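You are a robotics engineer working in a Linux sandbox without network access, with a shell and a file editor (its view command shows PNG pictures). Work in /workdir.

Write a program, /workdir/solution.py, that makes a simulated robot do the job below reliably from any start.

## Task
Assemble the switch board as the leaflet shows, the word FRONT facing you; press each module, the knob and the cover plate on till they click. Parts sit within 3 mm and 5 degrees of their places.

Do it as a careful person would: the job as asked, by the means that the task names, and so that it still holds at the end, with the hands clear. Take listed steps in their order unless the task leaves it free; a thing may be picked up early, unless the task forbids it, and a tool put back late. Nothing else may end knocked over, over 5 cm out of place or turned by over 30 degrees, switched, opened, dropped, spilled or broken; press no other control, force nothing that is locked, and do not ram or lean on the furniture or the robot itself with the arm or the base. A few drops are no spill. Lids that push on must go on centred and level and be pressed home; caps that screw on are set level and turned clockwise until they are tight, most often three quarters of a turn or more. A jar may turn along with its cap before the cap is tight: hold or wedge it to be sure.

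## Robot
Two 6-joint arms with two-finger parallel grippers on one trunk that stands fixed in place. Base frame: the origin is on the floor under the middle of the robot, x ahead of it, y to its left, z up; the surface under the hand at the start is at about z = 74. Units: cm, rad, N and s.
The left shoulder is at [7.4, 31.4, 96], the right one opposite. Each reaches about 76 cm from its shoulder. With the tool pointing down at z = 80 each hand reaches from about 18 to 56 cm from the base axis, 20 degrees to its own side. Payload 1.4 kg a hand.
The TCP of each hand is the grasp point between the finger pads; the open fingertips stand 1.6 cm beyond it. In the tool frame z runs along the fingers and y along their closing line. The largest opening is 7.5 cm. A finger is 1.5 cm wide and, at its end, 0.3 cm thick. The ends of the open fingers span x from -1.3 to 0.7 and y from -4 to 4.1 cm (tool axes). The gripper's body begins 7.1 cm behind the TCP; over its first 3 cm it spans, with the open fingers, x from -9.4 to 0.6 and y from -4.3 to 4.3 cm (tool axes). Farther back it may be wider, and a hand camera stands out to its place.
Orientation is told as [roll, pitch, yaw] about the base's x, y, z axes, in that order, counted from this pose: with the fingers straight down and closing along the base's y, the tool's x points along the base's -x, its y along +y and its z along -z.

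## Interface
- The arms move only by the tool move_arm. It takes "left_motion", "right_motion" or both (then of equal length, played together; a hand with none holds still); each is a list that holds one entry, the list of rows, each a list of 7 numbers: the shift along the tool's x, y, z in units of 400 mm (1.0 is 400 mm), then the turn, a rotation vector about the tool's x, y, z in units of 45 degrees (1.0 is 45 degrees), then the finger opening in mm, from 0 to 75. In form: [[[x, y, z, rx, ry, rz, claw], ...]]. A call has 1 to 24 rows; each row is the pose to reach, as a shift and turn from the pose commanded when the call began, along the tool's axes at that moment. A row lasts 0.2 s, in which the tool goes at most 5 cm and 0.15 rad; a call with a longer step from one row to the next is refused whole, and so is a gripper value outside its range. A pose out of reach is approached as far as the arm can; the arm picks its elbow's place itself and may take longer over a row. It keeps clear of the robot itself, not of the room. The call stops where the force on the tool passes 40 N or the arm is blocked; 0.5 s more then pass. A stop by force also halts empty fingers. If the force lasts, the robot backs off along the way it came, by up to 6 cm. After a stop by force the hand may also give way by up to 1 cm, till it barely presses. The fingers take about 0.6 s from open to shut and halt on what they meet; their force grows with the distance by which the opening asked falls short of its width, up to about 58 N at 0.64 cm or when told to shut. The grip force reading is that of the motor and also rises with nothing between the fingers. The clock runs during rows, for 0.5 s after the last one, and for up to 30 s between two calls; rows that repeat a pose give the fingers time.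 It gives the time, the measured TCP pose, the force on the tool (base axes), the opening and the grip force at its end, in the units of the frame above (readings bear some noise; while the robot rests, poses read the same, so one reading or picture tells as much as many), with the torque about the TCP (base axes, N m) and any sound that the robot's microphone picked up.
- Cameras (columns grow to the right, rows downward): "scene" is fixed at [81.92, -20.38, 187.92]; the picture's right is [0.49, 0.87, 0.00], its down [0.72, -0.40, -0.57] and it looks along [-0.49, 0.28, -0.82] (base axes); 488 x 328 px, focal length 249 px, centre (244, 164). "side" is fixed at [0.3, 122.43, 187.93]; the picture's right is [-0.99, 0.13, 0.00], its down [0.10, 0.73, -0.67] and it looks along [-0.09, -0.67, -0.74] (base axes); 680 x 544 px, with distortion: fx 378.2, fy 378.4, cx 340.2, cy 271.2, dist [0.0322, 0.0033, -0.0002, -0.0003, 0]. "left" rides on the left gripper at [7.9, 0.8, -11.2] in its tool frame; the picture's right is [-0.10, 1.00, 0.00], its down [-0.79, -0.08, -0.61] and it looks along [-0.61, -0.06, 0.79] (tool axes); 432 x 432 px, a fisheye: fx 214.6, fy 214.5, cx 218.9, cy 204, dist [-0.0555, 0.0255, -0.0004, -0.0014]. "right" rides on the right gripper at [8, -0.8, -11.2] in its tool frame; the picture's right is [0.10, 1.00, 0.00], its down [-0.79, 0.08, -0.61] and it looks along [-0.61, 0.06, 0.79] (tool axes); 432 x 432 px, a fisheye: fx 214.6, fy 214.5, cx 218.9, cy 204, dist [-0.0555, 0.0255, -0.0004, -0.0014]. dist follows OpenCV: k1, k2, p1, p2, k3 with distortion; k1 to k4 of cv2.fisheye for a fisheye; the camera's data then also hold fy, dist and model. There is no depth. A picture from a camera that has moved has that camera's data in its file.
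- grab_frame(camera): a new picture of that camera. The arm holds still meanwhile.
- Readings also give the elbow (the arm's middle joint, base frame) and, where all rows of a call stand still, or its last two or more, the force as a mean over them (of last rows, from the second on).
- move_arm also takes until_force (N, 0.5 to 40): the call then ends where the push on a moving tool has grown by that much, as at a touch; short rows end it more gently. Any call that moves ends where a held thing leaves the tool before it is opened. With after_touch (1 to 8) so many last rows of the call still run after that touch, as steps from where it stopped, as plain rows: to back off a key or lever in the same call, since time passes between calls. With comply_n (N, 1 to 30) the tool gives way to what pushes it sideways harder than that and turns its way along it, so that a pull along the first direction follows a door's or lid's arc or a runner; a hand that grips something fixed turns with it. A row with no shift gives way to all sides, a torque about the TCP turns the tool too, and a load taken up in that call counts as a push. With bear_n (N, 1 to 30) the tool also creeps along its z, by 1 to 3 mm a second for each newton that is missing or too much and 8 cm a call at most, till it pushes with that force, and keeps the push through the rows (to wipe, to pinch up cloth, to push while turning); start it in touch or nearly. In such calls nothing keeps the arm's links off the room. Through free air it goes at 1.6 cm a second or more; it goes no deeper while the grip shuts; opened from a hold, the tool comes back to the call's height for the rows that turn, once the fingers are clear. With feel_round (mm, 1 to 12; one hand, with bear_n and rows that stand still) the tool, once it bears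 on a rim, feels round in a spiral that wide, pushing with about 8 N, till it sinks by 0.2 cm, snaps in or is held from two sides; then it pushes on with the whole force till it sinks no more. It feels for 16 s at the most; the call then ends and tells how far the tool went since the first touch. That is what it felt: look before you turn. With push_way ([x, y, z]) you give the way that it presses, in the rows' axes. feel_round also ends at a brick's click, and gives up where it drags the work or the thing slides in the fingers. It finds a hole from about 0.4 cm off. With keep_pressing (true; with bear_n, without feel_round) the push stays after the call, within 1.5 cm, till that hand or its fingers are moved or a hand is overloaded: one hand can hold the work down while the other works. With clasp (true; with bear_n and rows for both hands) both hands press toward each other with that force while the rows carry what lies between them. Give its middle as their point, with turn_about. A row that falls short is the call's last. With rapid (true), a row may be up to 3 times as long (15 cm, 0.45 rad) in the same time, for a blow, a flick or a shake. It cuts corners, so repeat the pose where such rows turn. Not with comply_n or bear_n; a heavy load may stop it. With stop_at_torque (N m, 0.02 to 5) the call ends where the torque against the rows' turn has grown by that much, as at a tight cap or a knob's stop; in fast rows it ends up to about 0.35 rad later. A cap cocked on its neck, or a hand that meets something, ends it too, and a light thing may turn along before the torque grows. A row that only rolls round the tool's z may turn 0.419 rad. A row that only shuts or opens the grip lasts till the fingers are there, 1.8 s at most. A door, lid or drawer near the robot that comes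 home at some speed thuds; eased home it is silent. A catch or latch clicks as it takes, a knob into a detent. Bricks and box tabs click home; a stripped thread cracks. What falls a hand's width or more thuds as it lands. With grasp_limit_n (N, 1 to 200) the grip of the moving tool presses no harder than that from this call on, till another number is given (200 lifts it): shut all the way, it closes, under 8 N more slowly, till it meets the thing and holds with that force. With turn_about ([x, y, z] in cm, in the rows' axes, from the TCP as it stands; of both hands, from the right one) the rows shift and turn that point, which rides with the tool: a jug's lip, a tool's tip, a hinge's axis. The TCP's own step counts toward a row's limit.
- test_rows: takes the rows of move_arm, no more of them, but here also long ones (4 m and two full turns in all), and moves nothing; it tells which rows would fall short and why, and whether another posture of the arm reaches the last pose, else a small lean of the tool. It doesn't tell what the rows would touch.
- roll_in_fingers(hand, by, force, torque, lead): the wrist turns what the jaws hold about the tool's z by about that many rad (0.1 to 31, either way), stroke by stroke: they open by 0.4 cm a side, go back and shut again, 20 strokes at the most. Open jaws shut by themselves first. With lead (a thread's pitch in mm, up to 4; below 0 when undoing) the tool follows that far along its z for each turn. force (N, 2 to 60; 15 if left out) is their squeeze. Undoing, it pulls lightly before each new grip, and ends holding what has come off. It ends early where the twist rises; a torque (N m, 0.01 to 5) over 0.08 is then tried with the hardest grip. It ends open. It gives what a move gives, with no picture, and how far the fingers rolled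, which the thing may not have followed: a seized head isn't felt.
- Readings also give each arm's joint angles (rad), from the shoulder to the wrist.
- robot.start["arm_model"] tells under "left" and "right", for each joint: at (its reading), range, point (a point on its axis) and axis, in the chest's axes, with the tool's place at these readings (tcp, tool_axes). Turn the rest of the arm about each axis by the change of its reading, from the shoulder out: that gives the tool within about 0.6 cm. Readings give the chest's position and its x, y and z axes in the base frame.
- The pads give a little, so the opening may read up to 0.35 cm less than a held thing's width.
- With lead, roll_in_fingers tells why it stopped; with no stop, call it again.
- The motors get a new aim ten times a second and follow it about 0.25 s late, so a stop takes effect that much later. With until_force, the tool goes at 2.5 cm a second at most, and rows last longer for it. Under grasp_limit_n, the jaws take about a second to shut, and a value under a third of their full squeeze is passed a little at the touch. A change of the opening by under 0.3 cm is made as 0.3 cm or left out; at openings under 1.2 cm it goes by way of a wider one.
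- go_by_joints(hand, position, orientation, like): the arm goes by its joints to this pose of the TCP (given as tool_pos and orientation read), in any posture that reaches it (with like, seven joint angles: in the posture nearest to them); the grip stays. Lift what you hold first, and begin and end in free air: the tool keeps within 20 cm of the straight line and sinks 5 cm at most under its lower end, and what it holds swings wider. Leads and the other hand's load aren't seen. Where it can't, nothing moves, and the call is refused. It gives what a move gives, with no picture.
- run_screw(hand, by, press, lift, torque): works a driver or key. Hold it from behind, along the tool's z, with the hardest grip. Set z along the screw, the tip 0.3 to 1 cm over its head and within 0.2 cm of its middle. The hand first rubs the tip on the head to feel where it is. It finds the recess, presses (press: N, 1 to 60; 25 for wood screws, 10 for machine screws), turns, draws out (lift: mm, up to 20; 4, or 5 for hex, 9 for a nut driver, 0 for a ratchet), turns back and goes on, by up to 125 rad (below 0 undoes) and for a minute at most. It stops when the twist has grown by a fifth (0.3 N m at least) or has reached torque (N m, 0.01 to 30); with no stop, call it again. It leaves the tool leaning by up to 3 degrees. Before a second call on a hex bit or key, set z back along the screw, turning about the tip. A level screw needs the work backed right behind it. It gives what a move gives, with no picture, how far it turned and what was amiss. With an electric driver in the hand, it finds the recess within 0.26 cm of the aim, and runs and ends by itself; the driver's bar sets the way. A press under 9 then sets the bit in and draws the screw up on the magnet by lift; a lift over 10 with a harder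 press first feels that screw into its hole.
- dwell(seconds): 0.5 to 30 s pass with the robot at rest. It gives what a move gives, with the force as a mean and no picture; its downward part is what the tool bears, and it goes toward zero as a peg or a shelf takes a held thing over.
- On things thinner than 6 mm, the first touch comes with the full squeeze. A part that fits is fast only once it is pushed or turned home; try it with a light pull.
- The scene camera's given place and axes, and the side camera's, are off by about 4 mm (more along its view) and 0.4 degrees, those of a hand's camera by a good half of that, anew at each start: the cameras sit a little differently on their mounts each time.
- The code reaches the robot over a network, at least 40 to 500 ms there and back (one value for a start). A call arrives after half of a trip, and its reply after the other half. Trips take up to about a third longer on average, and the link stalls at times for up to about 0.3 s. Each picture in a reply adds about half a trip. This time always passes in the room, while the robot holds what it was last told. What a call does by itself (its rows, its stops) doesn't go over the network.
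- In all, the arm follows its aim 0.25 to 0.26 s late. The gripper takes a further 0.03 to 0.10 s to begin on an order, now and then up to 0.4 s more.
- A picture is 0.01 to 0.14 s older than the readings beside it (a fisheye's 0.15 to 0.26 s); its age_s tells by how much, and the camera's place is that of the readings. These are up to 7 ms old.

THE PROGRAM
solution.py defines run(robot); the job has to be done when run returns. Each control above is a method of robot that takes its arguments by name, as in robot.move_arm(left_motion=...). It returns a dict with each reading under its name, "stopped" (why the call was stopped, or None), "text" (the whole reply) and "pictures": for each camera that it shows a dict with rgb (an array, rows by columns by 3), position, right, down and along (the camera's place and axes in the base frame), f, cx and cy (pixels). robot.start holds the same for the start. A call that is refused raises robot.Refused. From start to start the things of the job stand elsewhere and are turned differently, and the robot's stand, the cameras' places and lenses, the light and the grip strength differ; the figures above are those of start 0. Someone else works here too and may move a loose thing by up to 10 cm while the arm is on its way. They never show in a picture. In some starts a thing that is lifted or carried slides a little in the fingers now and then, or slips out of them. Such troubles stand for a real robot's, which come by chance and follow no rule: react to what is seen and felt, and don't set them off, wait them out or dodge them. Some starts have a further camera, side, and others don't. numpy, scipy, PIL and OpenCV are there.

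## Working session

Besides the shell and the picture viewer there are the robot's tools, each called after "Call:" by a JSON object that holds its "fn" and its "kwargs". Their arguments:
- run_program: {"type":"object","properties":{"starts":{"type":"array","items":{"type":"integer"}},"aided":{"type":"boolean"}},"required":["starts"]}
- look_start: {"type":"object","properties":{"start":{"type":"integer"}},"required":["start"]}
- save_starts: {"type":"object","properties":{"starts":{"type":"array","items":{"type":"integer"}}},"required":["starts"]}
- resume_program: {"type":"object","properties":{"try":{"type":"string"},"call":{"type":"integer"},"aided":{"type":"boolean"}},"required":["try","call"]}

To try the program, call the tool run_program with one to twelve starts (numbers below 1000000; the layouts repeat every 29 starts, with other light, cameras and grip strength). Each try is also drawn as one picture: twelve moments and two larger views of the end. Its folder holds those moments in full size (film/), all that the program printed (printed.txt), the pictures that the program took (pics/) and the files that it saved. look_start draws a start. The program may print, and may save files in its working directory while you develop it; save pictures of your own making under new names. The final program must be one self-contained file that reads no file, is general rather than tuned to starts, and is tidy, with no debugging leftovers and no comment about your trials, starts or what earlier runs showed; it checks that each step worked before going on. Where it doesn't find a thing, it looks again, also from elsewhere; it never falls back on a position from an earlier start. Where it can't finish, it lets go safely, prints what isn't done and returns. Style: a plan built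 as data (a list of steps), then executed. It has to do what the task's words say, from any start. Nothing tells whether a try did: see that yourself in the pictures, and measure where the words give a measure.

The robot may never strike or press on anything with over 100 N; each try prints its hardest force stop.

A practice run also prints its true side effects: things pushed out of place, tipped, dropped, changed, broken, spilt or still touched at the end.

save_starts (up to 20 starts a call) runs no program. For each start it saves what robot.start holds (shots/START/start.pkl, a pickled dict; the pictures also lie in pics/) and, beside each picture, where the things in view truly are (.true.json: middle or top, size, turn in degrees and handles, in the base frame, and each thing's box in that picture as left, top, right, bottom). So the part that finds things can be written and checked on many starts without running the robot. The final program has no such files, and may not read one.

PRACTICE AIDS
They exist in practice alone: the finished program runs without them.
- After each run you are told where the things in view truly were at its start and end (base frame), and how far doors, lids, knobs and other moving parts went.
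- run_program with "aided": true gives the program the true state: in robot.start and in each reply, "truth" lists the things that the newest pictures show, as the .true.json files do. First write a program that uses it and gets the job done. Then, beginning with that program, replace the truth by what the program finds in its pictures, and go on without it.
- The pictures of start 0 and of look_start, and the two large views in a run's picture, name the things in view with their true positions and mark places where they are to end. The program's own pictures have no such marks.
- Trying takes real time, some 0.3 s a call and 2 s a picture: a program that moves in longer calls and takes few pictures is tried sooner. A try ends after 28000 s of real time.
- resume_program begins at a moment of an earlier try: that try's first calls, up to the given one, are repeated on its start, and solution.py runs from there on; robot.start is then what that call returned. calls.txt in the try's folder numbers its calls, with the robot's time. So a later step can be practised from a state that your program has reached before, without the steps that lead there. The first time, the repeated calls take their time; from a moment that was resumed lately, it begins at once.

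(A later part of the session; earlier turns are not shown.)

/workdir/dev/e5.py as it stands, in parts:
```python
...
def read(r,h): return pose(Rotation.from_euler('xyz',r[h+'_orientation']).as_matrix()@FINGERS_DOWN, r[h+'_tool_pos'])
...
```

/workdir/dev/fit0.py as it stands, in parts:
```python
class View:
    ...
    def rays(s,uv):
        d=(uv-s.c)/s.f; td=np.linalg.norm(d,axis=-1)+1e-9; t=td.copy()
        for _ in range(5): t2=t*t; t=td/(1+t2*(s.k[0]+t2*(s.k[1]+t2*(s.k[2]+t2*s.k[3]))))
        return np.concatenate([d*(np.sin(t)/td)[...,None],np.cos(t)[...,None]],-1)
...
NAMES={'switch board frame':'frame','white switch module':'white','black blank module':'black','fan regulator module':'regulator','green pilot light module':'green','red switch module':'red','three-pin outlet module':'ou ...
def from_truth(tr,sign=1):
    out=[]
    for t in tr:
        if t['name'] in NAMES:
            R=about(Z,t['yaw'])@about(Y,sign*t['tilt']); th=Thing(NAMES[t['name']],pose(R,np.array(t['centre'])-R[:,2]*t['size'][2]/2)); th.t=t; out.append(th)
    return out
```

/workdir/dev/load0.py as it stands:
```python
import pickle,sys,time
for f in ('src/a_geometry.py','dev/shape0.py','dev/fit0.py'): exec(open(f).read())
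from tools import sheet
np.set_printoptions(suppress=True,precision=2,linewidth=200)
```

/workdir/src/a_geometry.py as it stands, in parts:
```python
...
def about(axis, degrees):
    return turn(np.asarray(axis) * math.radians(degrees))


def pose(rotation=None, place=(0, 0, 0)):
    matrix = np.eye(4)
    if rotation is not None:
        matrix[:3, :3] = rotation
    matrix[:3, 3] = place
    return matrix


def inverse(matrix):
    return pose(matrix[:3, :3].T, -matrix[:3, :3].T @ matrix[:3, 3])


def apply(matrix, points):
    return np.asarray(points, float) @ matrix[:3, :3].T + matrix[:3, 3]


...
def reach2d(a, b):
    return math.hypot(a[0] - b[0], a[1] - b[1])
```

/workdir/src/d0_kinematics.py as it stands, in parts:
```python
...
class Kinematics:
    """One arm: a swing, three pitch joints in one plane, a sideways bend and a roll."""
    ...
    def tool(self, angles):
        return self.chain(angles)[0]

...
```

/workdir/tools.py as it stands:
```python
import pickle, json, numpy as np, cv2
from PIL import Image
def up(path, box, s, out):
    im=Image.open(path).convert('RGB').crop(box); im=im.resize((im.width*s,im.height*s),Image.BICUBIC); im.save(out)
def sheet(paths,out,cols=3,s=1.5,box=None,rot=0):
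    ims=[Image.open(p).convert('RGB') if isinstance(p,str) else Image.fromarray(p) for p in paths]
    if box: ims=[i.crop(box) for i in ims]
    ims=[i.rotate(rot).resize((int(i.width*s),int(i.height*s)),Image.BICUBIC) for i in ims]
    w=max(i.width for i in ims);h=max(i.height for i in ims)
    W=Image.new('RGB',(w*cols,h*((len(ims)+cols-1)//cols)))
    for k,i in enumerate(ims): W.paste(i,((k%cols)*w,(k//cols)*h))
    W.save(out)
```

```bash
cd /workdir; cat > /tmp/a.py <<'E'
import pickle,numpy as np,glob
np.set_printoptions(suppress=True,precision=1,linewidth=220)
for f in sorted(glob.glob('runs/*_start3[012]/log.pkl')):
    L=pickle.load(open(f,'rb')); print(f)
    C=np.array([l[0] for l in L]);A=np.array([l[1] for l in L])
    for a,b in((1,15),(15,29),(31,45),(45,59)):
        d=(A[a:b]-A[a-1:b-1])*1e3; lag=(C[a:b]-A[a:b])*1e3
        s=''
        for j in range(6):
            p=lag[d[:,j]>1.5,j]; n=lag[d[:,j]<-1.5,j]
            s+=' | %5.1f±%.1f %5.1f±%.1f'%(p.mean(),p.std(),n.mean(),n.std()) if len(p) and len(n) else ' |   -'
        print(s)
    print('creep',(A[29]-A[28])*1e3,(A[59]-A[58])*1e3)
L=pickle.load(open(f,'rb'))
for i in range(1,29): print((C[i]-C[i-1])*1e3,(A[i]-A[i-1])*1e3,(C[i]-A[i])*1e3)
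E
python /tmp/a.py 2>&1 | grep -v Warn
```

```text
runs/008_start30/log.pkl
 |   2.8±1.6  -1.6±0.9 |   5.8±2.4  -7.9±4.4 |   1.6±5.4  -4.0±3.6 |   5.2±3.7  -3.4±3.8 |   2.4±2.6  -2.8±3.0 |   3.3±1.6  -3.2±4.1
 |   4.0±2.9  -1.3±1.6 |   2.4±1.6  -6.2±4.0 |   1.8±4.3   0.8±4.6 |   2.0±3.0  -1.9±3.2 |   2.1±2.7  -3.0±2.8 |   4.0±2.7   0.5±1.7
 |   3.7±2.4  -2.0±1.2 |   5.1±2.4  -9.0±2.0 |   1.7±4.7  -1.8±2.6 |   2.6±4.1  -1.8±3.9 |   2.9±3.1  -3.9±2.0 |   3.4±3.3  -4.8±3.3
 |   3.6±1.2  -1.6±1.4 |   5.1±5.4  -8.8±2.5 |   4.1±2.1   1.2±6.2 |  -0.9±4.1  -2.9±3.5 |   1.9±1.2  -3.4±2.0 |   1.9±2.1  -1.0±2.0
creep [0. 0. 0. 0. 0. 0.] [-0.5 -1.8  2.2 -2.4  0.8 -0.5]
runs/008_start31/log.pkl
 |   2.7±1.6  -3.3±0.9 |   5.5±2.3  -8.3±3.2 |   1.7±2.9  -2.7±3.6 |   3.9±3.1  -3.9±2.8 |   2.6±2.1  -3.6±3.0 |   2.3±2.5  -3.9±3.5
 |   2.1±1.6  -2.3±1.7 |   3.9±1.5  -5.0±2.9 |  -3.0±2.8  -4.8±2.7 |   3.5±3.8   0.4±4.3 |   1.6±2.0  -3.1±1.7 |   3.1±1.3  -0.9±2.1
 |   3.5±1.7  -2.7±0.9 |   7.3±2.7  -8.8±3.3 |   2.5±5.2  -3.0±6.0 |   5.2±4.9  -4.7±4.7 |   3.8±3.3  -5.5±2.3 |   3.7±3.4  -3.5±1.4
 |   2.2±1.9  -2.3±0.9 |   3.4±6.4  -7.2±5.2 |  -1.4±4.5   1.0±1.4 |   1.9±4.2  -2.1±3.6 |   3.4±1.4  -2.7±2.9 |   0.4±0.9  -0.3±2.9
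creep [ 0.  -0.6  0.9 -0.4 -0.   0. ] [ 0.  -0.3  0.9 -0.6  0.   0. ]
runs/008_start32/log.pkl
 |   1.9±1.5  -4.1±1.2 |   7.7±3.5  -5.2±5.1 |   2.9±4.9  -1.8±2.6 |   0.6±2.7  -3.4±3.4 |   4.1±2.6  -3.1±2.5 |   2.7±1.9  -5.1±1.1
 |   2.3±1.1  -1.7±2.0 |   3.8±3.7  -3.3±3.4 |  -1.4±3.4  -2.7±4.2 |   2.9±3.6  -0.6±3.2 |   4.6±2.8  -1.4±2.7 |   2.2±3.4  -1.2±2.1
 |   2.3±0.9  -2.6±0.9 |   6.1±2.1  -8.0±2.4 |   2.0±3.5  -2.3±3.5 |   3.8±2.6  -3.9±2.9 |   6.1±2.4  -3.8±1.3 |   3.6±2.3  -4.0±2.7
 |   2.6±1.7  -2.9±1.7 |   2.9±1.5  -6.3±2.4 |   1.8±3.0  -0.0±3.8 |   0.6±5.6  -3.2±4.1 |   3.6±1.3  -2.5±1.5 |   1.0±0.3  -2.0±2.4
creep [-0.2  0.2 -0.4  0.2  0.  -0.2] [ 0.7  1.4 -2.8  3.4  2.3  0.7]
[  3.1  -3.3  16.    2.6 -13.4   9. ] [ 3.3 -2.  18.4 -0.4 -8.   1.2] [ 2.6  5.3 -4.8  2.9 -2.4  4.7]
[ 29.5  27.  -33.6 -34.3  -2.2  -8. ] [ 32.   21.5 -32.1 -29.6  -1.4   0.3] [ 0.1 10.7 -6.3 -1.7 -3.2 -3.6]
[-90.7 -29.1 -13.6  13.3   2.   -8.9] [-86.5 -13.2 -22.4  14.9  -0.9  -7. ] [-4.2 -5.2  2.6 -3.4 -0.3 -5.5]
[68.4 31.5 27.9 52.5 -3.  16.7] [60.5 21.  33.5 47.1 -2.3 11.1] [ 3.7  5.3 -3.   2.  -1.   0.1]
[ 12.3 -23.7 -15.4 -57.2   5.2  -3.3] [ 15.2 -12.  -15.9 -50.3   3.    1.1] [ 0.9 -6.4 -2.5 -5.   1.2 -4.2]
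[-47.8  -7.6  14.6  36.6  16.8   3.4] [-42.7  -7.8   6.1  30.8  12.8  -0.9] [-4.3 -6.2  6.1  0.8  5.2  0. ]
[  8.9   2.   23.6  23.8 -36.8  29. ] [  5.1   0.1  24.3  24.6 -28.1  28. ] [-0.4 -4.3  5.4  0.1 -3.5  1. ]
[ 50.   22.8 -13.  -45.2  67.9  11.2] [ 45.8   5.1  -0.2 -45.7  56.7   6.8] [ 3.7 13.4 -7.4  0.5  7.7  5.3]
[ 11.4  13.3   2.3 -22.4 -36.6 -32.6] [ 14.   18.5  -3.5 -22.3 -23.  -20.9] [ 1.1  8.3 -1.6  0.5 -5.8 -6.4]
[-77.2 -23.    1.8  47.6 -29.5 -33. ] [-70.9 -12.2   1.4  41.9 -28.8 -34.1] [-5.3 -2.5 -1.2  6.2 -6.5 -5.3]
[ 21.3 -39.1  32.7 -29.8  37.8  10.1] [ 13.2 -32.   24.6 -16.4  25.8   1.3] [ 2.9 -9.6  6.9 -7.2  5.5  3.5]
[ 50.5  62.3 -27.7 -42.7  -6.9  23.6] [ 50.5  49.7 -19.3 -42.2  -2.8  23.5] [ 2.8  2.9 -1.5 -7.7  1.3  3.5]
[-14.5 -48.5  29.7  22.1 -17.8   6.3] [ -6.5 -33.6  21.2  15.4 -12.6   6.4] [ -5.1 -11.9   7.1  -1.1  -3.9   3.4]
[-23.9  65.5 -40.8  17.2   7.1 -50.7] [-27.2  47.9 -32.2  16.4   2.2 -44. ] [-1.8  5.7 -1.6 -0.3  1.  -3.3]
[-11.4 -45.   -0.1  26.2   3.4  40.8] [-10.2 -36.7   2.2  17.9   0.6  28.7] [-3.1 -2.7 -3.9  8.   3.8  8.8]
[  7.9   7.6  -8.1 -16.2   8.   -5.3] [ 3.8 -1.5 -2.9 -6.5  4.4  2.8] [ 1.   6.4 -9.1 -1.8  7.4  0.7]
[  3.6 -17.3  -7.3  -5.3   2.   -0.3] [  1.4  -2.4 -10.9  -4.7   4.1  -0.6] [ 3.2 -8.6 -5.5 -2.4  5.4  1. ]
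[-2.6 -3.9 17.7  1.  -9.7 -2.9] [ -1.1 -11.8  18.6  -8.   -3.4   0.9] [ 1.7 -0.6 -6.4  6.6 -0.9 -2.8]
[-16.7  11.7 -11.6  11.1   5.1  -3.4] [-13.9   4.  -13.2  15.1   0.6  -3.9] [-1.1  7.1 -4.8  2.6  3.6 -2.3]
[23.6 -9.2 16.   4.9  7.4  7.7] [18.4 -2.7 12.  -0.1  4.4  1.4] [ 4.1  0.6 -0.8  7.7  6.6  4.1]
[  0.7  12.8 -10.8 -17.2  -7.8 -15.5] [ 3.9  5.8 -8.3 -7.5 -0.  -7.1] [ 1.   7.6 -3.3 -2.  -1.2 -4.3]
[-17.7  -4.7  -5.2   3.2  -7.3   8.3] [-11.2   4.   -6.9   1.2  -6.2   4.8] [-5.5 -1.1 -1.5 -0.1 -2.3 -0.8]
[14.3  8.5  4.4 16.6 19.6  7.1] [ 6.1 -0.9  3.8 11.2 13.   1. ] [ 2.7  8.3 -0.9  5.3  4.2  5.2]
[-21.8  -0.8   2.8  -4.9  -8.2  -6.1] [-19.    6.1  -2.6   2.8  -6.6  -3. ] [-0.1  1.5  4.6 -2.4  2.5  2.1]
[ 21.5 -12.7 -17.9  -4.3  -9.4   5.6] [ 19.5  -2.1 -14.3  -1.   -1.8   6.4] [ 2.  -9.   1.  -5.7 -5.   1.2]
[ -4.9   3.5   8.4  -3.2   6.3 -20.5] [ -2.7  -2.4   3.8  -6.4  -0.2 -18.7] [-0.2 -3.1  5.6 -2.6  1.5 -0.6]
[  4.7  -1.5  -2.7 -15.1   4.2   9.5] [  1.6  -2.2   4.9 -16.2   1.2   7.7] [ 2.9 -2.5 -2.  -1.5  4.5  1.2]
[-6.6 -1.  24.  18.8 -3.4 -9.5] [-3.3 -3.3 23.4 16.4  1.6 -7.4] [-0.5 -0.2 -1.4  0.9 -0.5 -1. ]
```

```bash
cd /workdir; cat > /tmp/a.py <<'E'
import pickle,numpy as np,glob
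for f in ('src/a_geometry.py','src/d0_kinematics.py'): exec(open(f).read())
np.set_printoptions(suppress=True,precision=1,linewidth=220)
K=Kinematics(pickle.load(open('shots/3/start.pkl','rb')),'left')
for f in sorted(glob.glob('runs/*_start3[012]/log.pkl')):
    L=pickle.load(open(f,'rb')); print(f)
    C=np.array([l[0] for l in L]);A=np.array([l[2] for l in L]);B=np.array([l[1] for l in L])
    print('ik-joint',((B-A)*1e3).mean(0),((B-A)*1e3).std(0))
    for a,b in((1,15),(15,29),(31,45),(45,59)):
        d=(A[a:b]-A[a-1:b-1])*1e3; lag=(C[a:b]-A[a:b])*1e3
        s=''
        for j in range(6):
            p=lag[d[:,j]>1.5,j]; n=lag[d[:,j]<-1.5,j]
            s+=' | %5.1f±%.1f %5.1f±%.1f'%(p.mean(),p.std(),n.mean(),n.std()) if len(p) and len(n) else ' |   -'
        print(s)
for i in range(10,29): print((C[i]-C[i-1])*1e3,(A[i]-A[i-1])*1e3,(C[i]-A[i])*1e3, 10*(K.tool(B[i])-K.tool(A[i]))[:3,3], 10*(K.tool(C[i])-K.tool(B[i]))[:3,3])
E
python /tmp/a.py 2>&1 | grep -v Warn
```

```text
runs/008_start30/log.pkl
ik-joint [ 0.1  0.4 -0.5  0.4  0.   0. ] [0.6 0.9 1.6 1.4 0.9 0.8]
 |   3.0±1.6  -1.4±0.9 |   5.4±2.1  -7.2±4.6 |   1.2±5.1  -4.1±3.4 |   5.6±2.9  -3.2±3.4 |   3.5±2.8  -2.9±2.9 |   3.2±1.6  -2.9±4.0
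 |   3.4±2.8  -1.0±1.9 |   1.1±3.6  -6.7±2.3 |   2.6±2.7  -1.6±5.4 |   2.5±2.8  -1.1±3.1 |   1.6±2.7  -1.3±1.8 |   3.5±2.4   0.7±1.8
 |   3.9±1.8  -2.1±1.3 |   5.8±2.4  -9.1±2.1 |   2.5±4.6  -1.7±2.2 |   2.6±3.8  -2.8±4.1 |   3.2±2.9  -4.0±1.6 |   3.5±3.0  -5.4±2.9
 |   3.6±1.9  -1.6±1.9 |   5.2±6.3  -7.9±2.2 |   2.6±1.6   0.8±4.5 |   0.6±3.8  -1.6±3.2 |   0.8±3.1  -2.9±1.8 |   1.8±1.5  -1.5±1.4
runs/008_start31/log.pkl
ik-joint [-0.2 -0.3  0.7 -0.5  0.  -0. ] [0.7 0.8 1.1 1.  0.9 0.9]
 |   2.8±1.8  -3.2±0.8 |   4.7±2.6  -7.6±4.0 |   3.0±2.8  -1.6±3.9 |   3.4±3.3  -4.9±3.3 |   4.1±1.4  -2.9±3.6 |   2.4±2.2  -3.4±2.9
 |   1.8±1.8  -2.9±1.5 |   2.4±2.8  -5.4±2.2 |  -1.8±2.6  -4.2±3.2 |   4.8±0.3  -0.1±4.5 |   0.9±1.5  -3.4±2.0 |   2.6±1.3  -0.9±2.7
 |   2.5±2.7  -3.0±0.9 |   7.3±2.8  -9.1±3.3 |   3.2±5.6  -2.7±6.0 |   4.7±5.3  -3.9±4.7 |   3.9±3.4  -5.3±2.3 |   3.6±3.1  -3.8±1.8
 |   2.0±2.1  -2.4±1.0 |   4.5±7.3  -8.2±3.7 |  -0.6±4.2  -0.7±4.1 |   1.7±4.2  -2.5±3.5 |   2.9±1.8  -3.0±2.7 |   0.3±1.7  -0.7±3.1
runs/008_start32/log.pkl
ik-joint [-0.2 -0.5  0.8 -0.2 -0.  -0.1] [0.6 1.  1.6 1.3 0.9 0.9]
 |   1.9±1.3  -4.5±1.5 |   6.4±3.3  -7.5±3.4 |   3.7±4.3  -0.5±1.9 |  -0.2±2.4  -3.6±3.3 |   5.2±1.8  -2.6±2.6 |   2.6±1.3  -4.2±1.2
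 |   2.1±1.3  -2.1±1.9 |   2.9±3.5  -3.9±3.9 |  -0.8±3.5  -1.2±4.2 |   2.7±4.1  -1.6±3.3 |   5.4±1.3  -1.9±2.8 |   2.8±3.0  -1.4±1.8
 |   2.2±1.2  -2.7±0.8 |   5.7±1.8  -7.9±2.0 |   3.5±2.5  -2.7±3.5 |   3.7±2.4  -3.9±1.9 |   5.7±2.5  -3.5±1.2 |   3.0±2.4  -4.4±2.0
 |   2.4±1.9  -3.2±1.6 |   3.6±1.9  -6.4±2.1 |   3.7±4.7  -0.1±2.4 |   1.1±5.8  -4.4±3.8 |   3.5±1.8  -1.8±2.3 |  -0.1±0.6  -1.9±1.2
[-77.2 -23.    1.8  47.6 -29.5 -33. ] [-70. -12.   0.  44. -28. -35.] [-5.8 -3.1  0.7  5.  -6.8 -3.9] [-0.1  0.3 -0.2] [0.4 1.4 1.3]
[ 21.3 -39.1  32.7 -29.8  37.8  10.1] [ 12. -31.  26. -18.  25.   2.] [  3.5 -11.3   7.5  -6.8   6.    4.2] [-0.2 -0.   0.5] [ 0.1 -0.6  2. ]
[ 50.5  62.3 -27.7 -42.7  -6.9  23.6] [ 51.  49. -21. -42.  -2.  26.] [ 3.   2.   0.8 -7.5  1.1  1.7] [-0.4  0.5 -0.1] [ 0.3 -2.2 -1. ]
[-14.5 -48.5  29.7  22.1 -17.8   6.3] [ -5. -34.  23.  16. -12.   5.] [ -6.5 -12.5   7.5  -1.4  -4.8   3. ] [0.3 0.3 0.1] [0.5 1.4 2.8]
[-23.9  65.5 -40.8  17.2   7.1 -50.7] [-28.  49. -33.  17.   1. -45.] [-2.4  4.1 -0.3 -1.2  1.3 -2.7] [0.2 0.2 0.3] [ 0.8  0.7 -1.8]
[-11.4 -45.   -0.1  26.2   3.4  40.8] [-11. -38.   3.  16.   0.  30.] [-2.8 -3.  -3.4  9.   4.7  8.1] [-0.1  0.3  0.1] [0.8 1.5 2.2]
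[  7.9   7.6  -8.1 -16.2   8.   -5.3] [ 4.  0. -7. -2.  6.  1.] [ 1.1  4.6 -4.5 -5.3  6.8  1.9] [-0.4  0.2 -0.4] [ 2.2 -1.5 -0.4]
[  3.6 -17.3  -7.3  -5.3   2.   -0.3] [ 2. -4. -7. -8.  5.  2.] [ 2.7 -8.7 -4.7 -2.6  3.8 -0.5] [-0.1  0.1 -0.2] [ 1.6 -2.7  4.5]
[-2.6 -3.9 17.7  1.  -9.7 -2.9] [  0. -12.  18.  -7.  -4.  -2.] [ 0.1 -0.6 -5.   5.4 -1.9 -1.4] [ 0.2  0.4 -0.4] [-0.3 -0.9  1.8]
[-16.7  11.7 -11.6  11.1   5.1  -3.4] [-16.   4. -11.  14.   0.  -3.] [-0.6  7.1 -5.7  2.5  3.2 -1.8] [-0.  -0.4  0.2] [ 1.   0.6 -1.5]
[23.6 -9.2 16.   4.9  7.4  7.7] [19. -2. 11.  0.  4.  2.] [ 3.9 -0.1 -0.6  7.4  6.5  3.9] [ 0.1 -0.   0.2] [-1.5  0.9  0.4]
[  0.7  12.8 -10.8 -17.2  -7.8 -15.5] [  4.   7. -11.  -7.   0.  -7.] [ 0.7  5.7 -0.4 -2.8 -1.3 -4.5] [-0.2  0.5  0.1] [ 0.2 -0.9 -2.3]
[-17.7  -4.7  -5.2   3.2  -7.3   8.3] [-11.   2.  -3.   0.  -5.   3.] [-6.  -0.9 -2.6  0.4 -3.6  0.8] [ 0.  -0.1  0.1] [1.7 0.7 0.7]
[14.3  8.5  4.4 16.6 19.6  7.1] [ 5.  0.  1. 12. 10.  2.] [3.3 7.6 0.9 4.9 6.  5.8] [-0.2  0.3 -0. ] [-1.6  1.2 -2.6]
[-21.8  -0.8   2.8  -4.9  -8.2  -6.1] [-17.   7.  -3.   3.  -5.  -2.] [-1.5 -0.2  6.7 -3.   2.7  1.7] [0.3 0.7 0.2] [-0.4  1.1 -1.5]
[ 21.5 -12.7 -17.9  -4.3  -9.4   5.6] [ 19.  -2. -14.  -1.  -2.   7.] [  0.9 -10.9   2.8  -6.3  -4.7   0.3] [0.3 0.5 0.3] [-0.1 -2.6  2.9]
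[ -4.9   3.5   8.4  -3.2   6.3 -20.5] [ -3.  -4.   5.  -7.   0. -19.] [-0.9 -3.3  6.2 -2.5  1.7 -1.3] [ 0.2  0.4 -0. ] [-0.2  0.8 -0.1]
[  4.7  -1.5  -2.7 -15.1   4.2   9.5] [  1.  -1.   5. -16.   2.   7.] [ 2.8 -3.9 -1.5 -1.6  3.9  1.2] [-0.  -0.   0.4] [ 0.4 -1.3  1.4]
[-6.6 -1.  24.  18.8 -3.4 -9.5] [-3. -4. 23. 17.  0. -7.] [-0.9 -0.9 -0.5  0.2  0.5 -1.3] [0.2 0.2 0.1] [ 0.3 -0.1  0.4]
```

```bash
cd /workdir; cat > /tmp/a.py <<'E'
exec(open('dev/load0.py').read())
ims=[pickle.load(open(f'shots/{i}/start.pkl','rb'))['pictures']['right']['rgb'][:300] for i in range(28)]
sheet(ims,'v/a.png',cols=7,s=.62)
E
python /tmp/a.py
```

```text
(no output)
```

View /workdir/v/a.png

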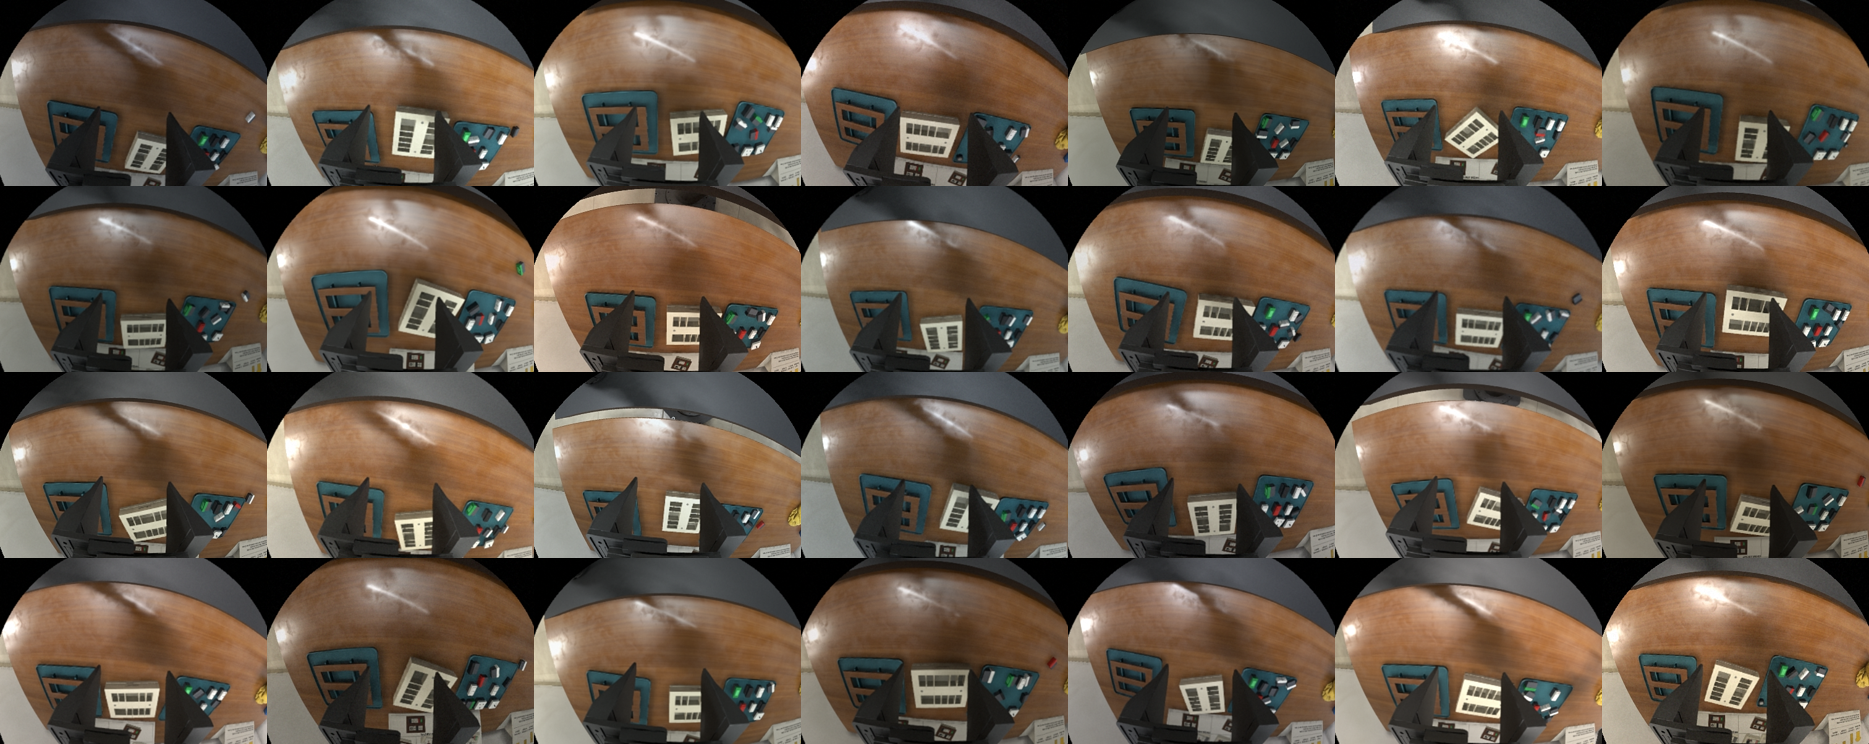

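```bash
cd /workdir; cat > dev/truth.py <<'E'
import json,glob
def all_truth(i):
    allt={}
    for f in glob.glob(f'/workdir/shots/{i%29}/pics/*.true.json'):
        d=json.load(open(f)); d=d if isinstance(d,list) else d.get('things',d)
        for t in d: allt[(t['name'],tuple(t['centre']))]=t
    return list(allt.values())
E
cat > /tmp/a.py <<'E'
exec(open('dev/load0.py').read()); exec(open('dev/truth.py').read())
names={}
for i in range(29):
    tr=all_truth(i)
    for t in tr: names.setdefault(t['name'],[]).append(t)
    tray=[t for t in tr if t['name']=='module tray']
    S=pickle.load(open(f'shots/{i}/start.pkl','rb')); v=View(S['pictures']['right'])
    col=v.image[:150,200:240].mean(1); w=np.flatnonzero(col[:,0]>col[:,2]*1.12+4); w=[a for a in w if a+12 in w and a+6 in w and col[a,0]>60][0]
    r=v.camera[:3,:3]@v.rays(np.array([220.,w])); e=v.camera[:3,3]+r*(74-v.camera[2,3])/r[2]
    if not tray: print(i,'no tray',e[0]); continue
    tray=tray[0]; Tm=pose(about(Z,tray['yaw']),tray['centre']); out=[]
    th=[t for t in from_truth(tr,-1) if t.kind not in('frame','cover')]
    for t in th:
        P=np.abs(apply(inverse(Tm)@t.pose,t.shape.points))[:,:2]-np.array(tray['size'][:2])/2
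        d=P.max(1); out.append(-d.max() if d.max()<0 else -d.min())
    print(i,'edge %.0f'%e[0],'n',len(th),tray['centre'][:2],'rim',np.sort(out)[:4],'rmax %.0f'%max(reach2d(t.pose[:3,3],(6,30)) for t in th), 'off',[t.pose[:2,3].round() for t,o in zip(th,out) if o<0])
for n,l in names.items(): c=np.array([t['centre'] for t in l]); print(n,len(l),l[0].get('size'),c.min(0),c.max(0))
E
python /tmp/a.py
```

```text
0 edge 22 n 11 [52.8, 31.8] rim [-6.36  0.46  0.65  0.83] rmax 57 off [array([32., 46.])]
1 no tray 14.979021315389653
2 no tray 15.911486465925142
3 edge 14 n 11 [52.8, 11.8] rim [-3.76  0.51  0.53  1.05] rmax 63 off [array([60., 32.])]
4 edge 19 n 11 [52.1, 25.3] rim [0.18 0.35 0.5  0.76] rmax 56 off []
5 no tray 14.864491229379047
6 edge 15 n 11 [52.8, 16.8] rim [-0.55  0.5   0.6   1.75] rmax 59 off [array([56., 32.])]
7 no tray 24.263160526606224
8 no tray 15.601163250656297
9 no tray 14.197906701335587
10 edge 20 n 11 [52.6, 21.2] rim [0.5  0.63 2.02 2.07] rmax 57 off []
11 no tray 15.08027988253408
12 edge 16 n 11 [52.8, 21.8] rim [-3.29  0.19  0.28  0.37] rmax 58 off [array([33., 33.])]
13 no tray 16.009778074474642
14 no tray 15.683116240433346
15 edge 15 n 11 [52.8, 31.8] rim [-0.1   0.54  0.84  0.98] rmax 57 off [array([53., 46.])]
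16 no tray 23.346585298223324
17 no tray 21.119608348689663
18 edge 16 n 11 [52.8, 21.8] rim [1.44 1.75 1.9  2.05] rmax 59 off []
19 no tray 18.258688327990523
20 edge 15 n 11 [52.5, 21.0] rim [-4.35  0.26  0.75  2.01] rmax 58 off [array([34., 42.])]
21 edge 14 n 11 [52.8, 25.0] rim [0.7  0.84 1.93 1.99] rmax 57 off []
22 edge 15 n 11 [52.8, 16.8] rim [-0.26  0.4   0.55  1.36] rmax 59 off [array([40., 31.])]
23 edge 17 n 11 [53.1, 23.8] rim [0.35 0.63 1.09 2.1 ] rmax 57 off []
24 edge 15 n 11 [52.8, 16.8] rim [-3.78  0.07  0.3   0.35] rmax 58 off [array([36., 37.])]
25 edge 14 n 11 [52.8, 21.8] rim [0.32 0.94 2.05 2.05] rmax 57 off []
26 edge 15 n 11 [52.8, 26.8] rim [0.23 0.25 0.35 1.54] rmax 56 off []
27 edge 13 n 11 [52.8, 11.9] rim [0.22 0.27 0.7  1.98] rmax 63 off []
28 edge 15 n 11 [52.8, 21.8] rim [-7.15  1.94  2.05  2.05] rmax 58 off [array([52., 46.])]
switch board frame 29 [17.0, 15.2, 4.0] [ 45.1 -14.2  76. ] [57.1  6.1 76. ]
white switch module 116 [2.2, 4.5, 3.5] [31.5  2.8 75.1] [60.9 49.5 76.1]
black blank module 58 [2.2, 4.5, 3.3] [34.2  5.7 75. ] [61.8 44.4 76. ]
fan regulator module 29 [4.4, 4.5, 4.3] [56.7 19.2 76.5] [65.7 41.6 76.5]
green pilot light module 29 [2.2, 4.5, 3.3] [26.9  1.3 75. ] [61.7 23.7 76. ]
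red switch module 29 [2.2, 4.5, 3.5] [33.9  5.1 75.1] [57.8 40.1 76.1]
three-pin outlet module 29 [4.4, 4.5, 3.3] [59.6  6.8 76. ] [65.7 31.3 76. ]
round fan knob 29 [2.7, 2.7, 1.7] [56.5 -0.6 74.8] [65.8 32.2 75.2]
brown cover plate 29 [18.8, 17.0, 0.8] [ 51.8 -40.2  76.6] [ 58.2 -20.5  76.6]
cover tray 27 [25.0, 25.0, 2.2] [ 51.8 -40.2  75.1] [ 57.5 -20.5  75.1]
yellow t-shirt 28 None [40.4 61.7 76.8] [45.4 81.7 76.8]
module tray 17 [27.0, 25.0, 1.4] [52.1 11.8 74.7] [53.1 31.8 74.7]
```

```bash
cd /workdir; cat > /tmp/a.py <<'E'
exec(open('dev/load0.py').read()); exec(open('dev/truth.py').read())
from collections import Counter
c=Counter()
for i in range(29):
    for t in all_truth(i):
        if t['name'] in NAMES:
            c[(NAMES[t['name']],t['tilt'],t['centre'][2])]+=1
print(sorted(c.items())); print([t for t in all_truth(0) if 'tray' in t['name'] or 'knob' in t['name']])
S,L=pickle.load(open('runs/005_start3/log.pkl','rb'))
print(len(L))
sheet([l[2]['pictures'][l[0]]['rgb'][:230] for l in L[:9]],'v/a.png',cols=3,s=1.45)
E
python /tmp/a.py
```

```text
[(('black', 0, 76.0), 23), (('black', 85, 75.0), 4), (('black', 85, 75.4), 31), (('cover', 0, 76.6), 29), (('frame', 0, 76.0), 29), (('green', 0, 76.0), 11), (('green', 85, 75.0), 1), (('green', 85, 75.4), 17), (('knob', 0, 74.8), 1), (('knob', 0, 75.2), 28), (('outlet', 0, 76.0), 29), (('red', 0, 76.1), 16), (('red', 85, 75.1), 3), (('red', 85, 75.5), 10), (('regulator', 0, 76.5), 29), (('white', 0, 76.1), 57), (('white', 85, 75.1), 7), (('white', 85, 75.5), 50), (('white', 86, 75.5), 1), (('white', 89, 75.5), 1)]
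[{'name': 'round fan knob', 'centre': [59.5, 20.3, 75.2], 'size': [2.7, 2.7, 1.7], 'yaw': 59.0, 'tilt': 0, 'foot_top_z': [74.4, 76.1]}, {'name': 'cover tray', 'centre': [52.3, -20.5, 75.1], 'size': [25.0, 25.0, 2.2], 'yaw': -95.0, 'tilt': 0, 'foot_top_z': [74.0, 76.2], 'box': [8, 224, 78, 280]}, {'name': 'module tray', 'centre': [52.8, 31.8, 74.7], 'size': [27.0, 25.0, 1.4], 'yaw': -90.0, 'tilt': 0, 'foot_top_z': [74.0, 75.4], 'box': [98, 209, 220, 281]}]
14
```

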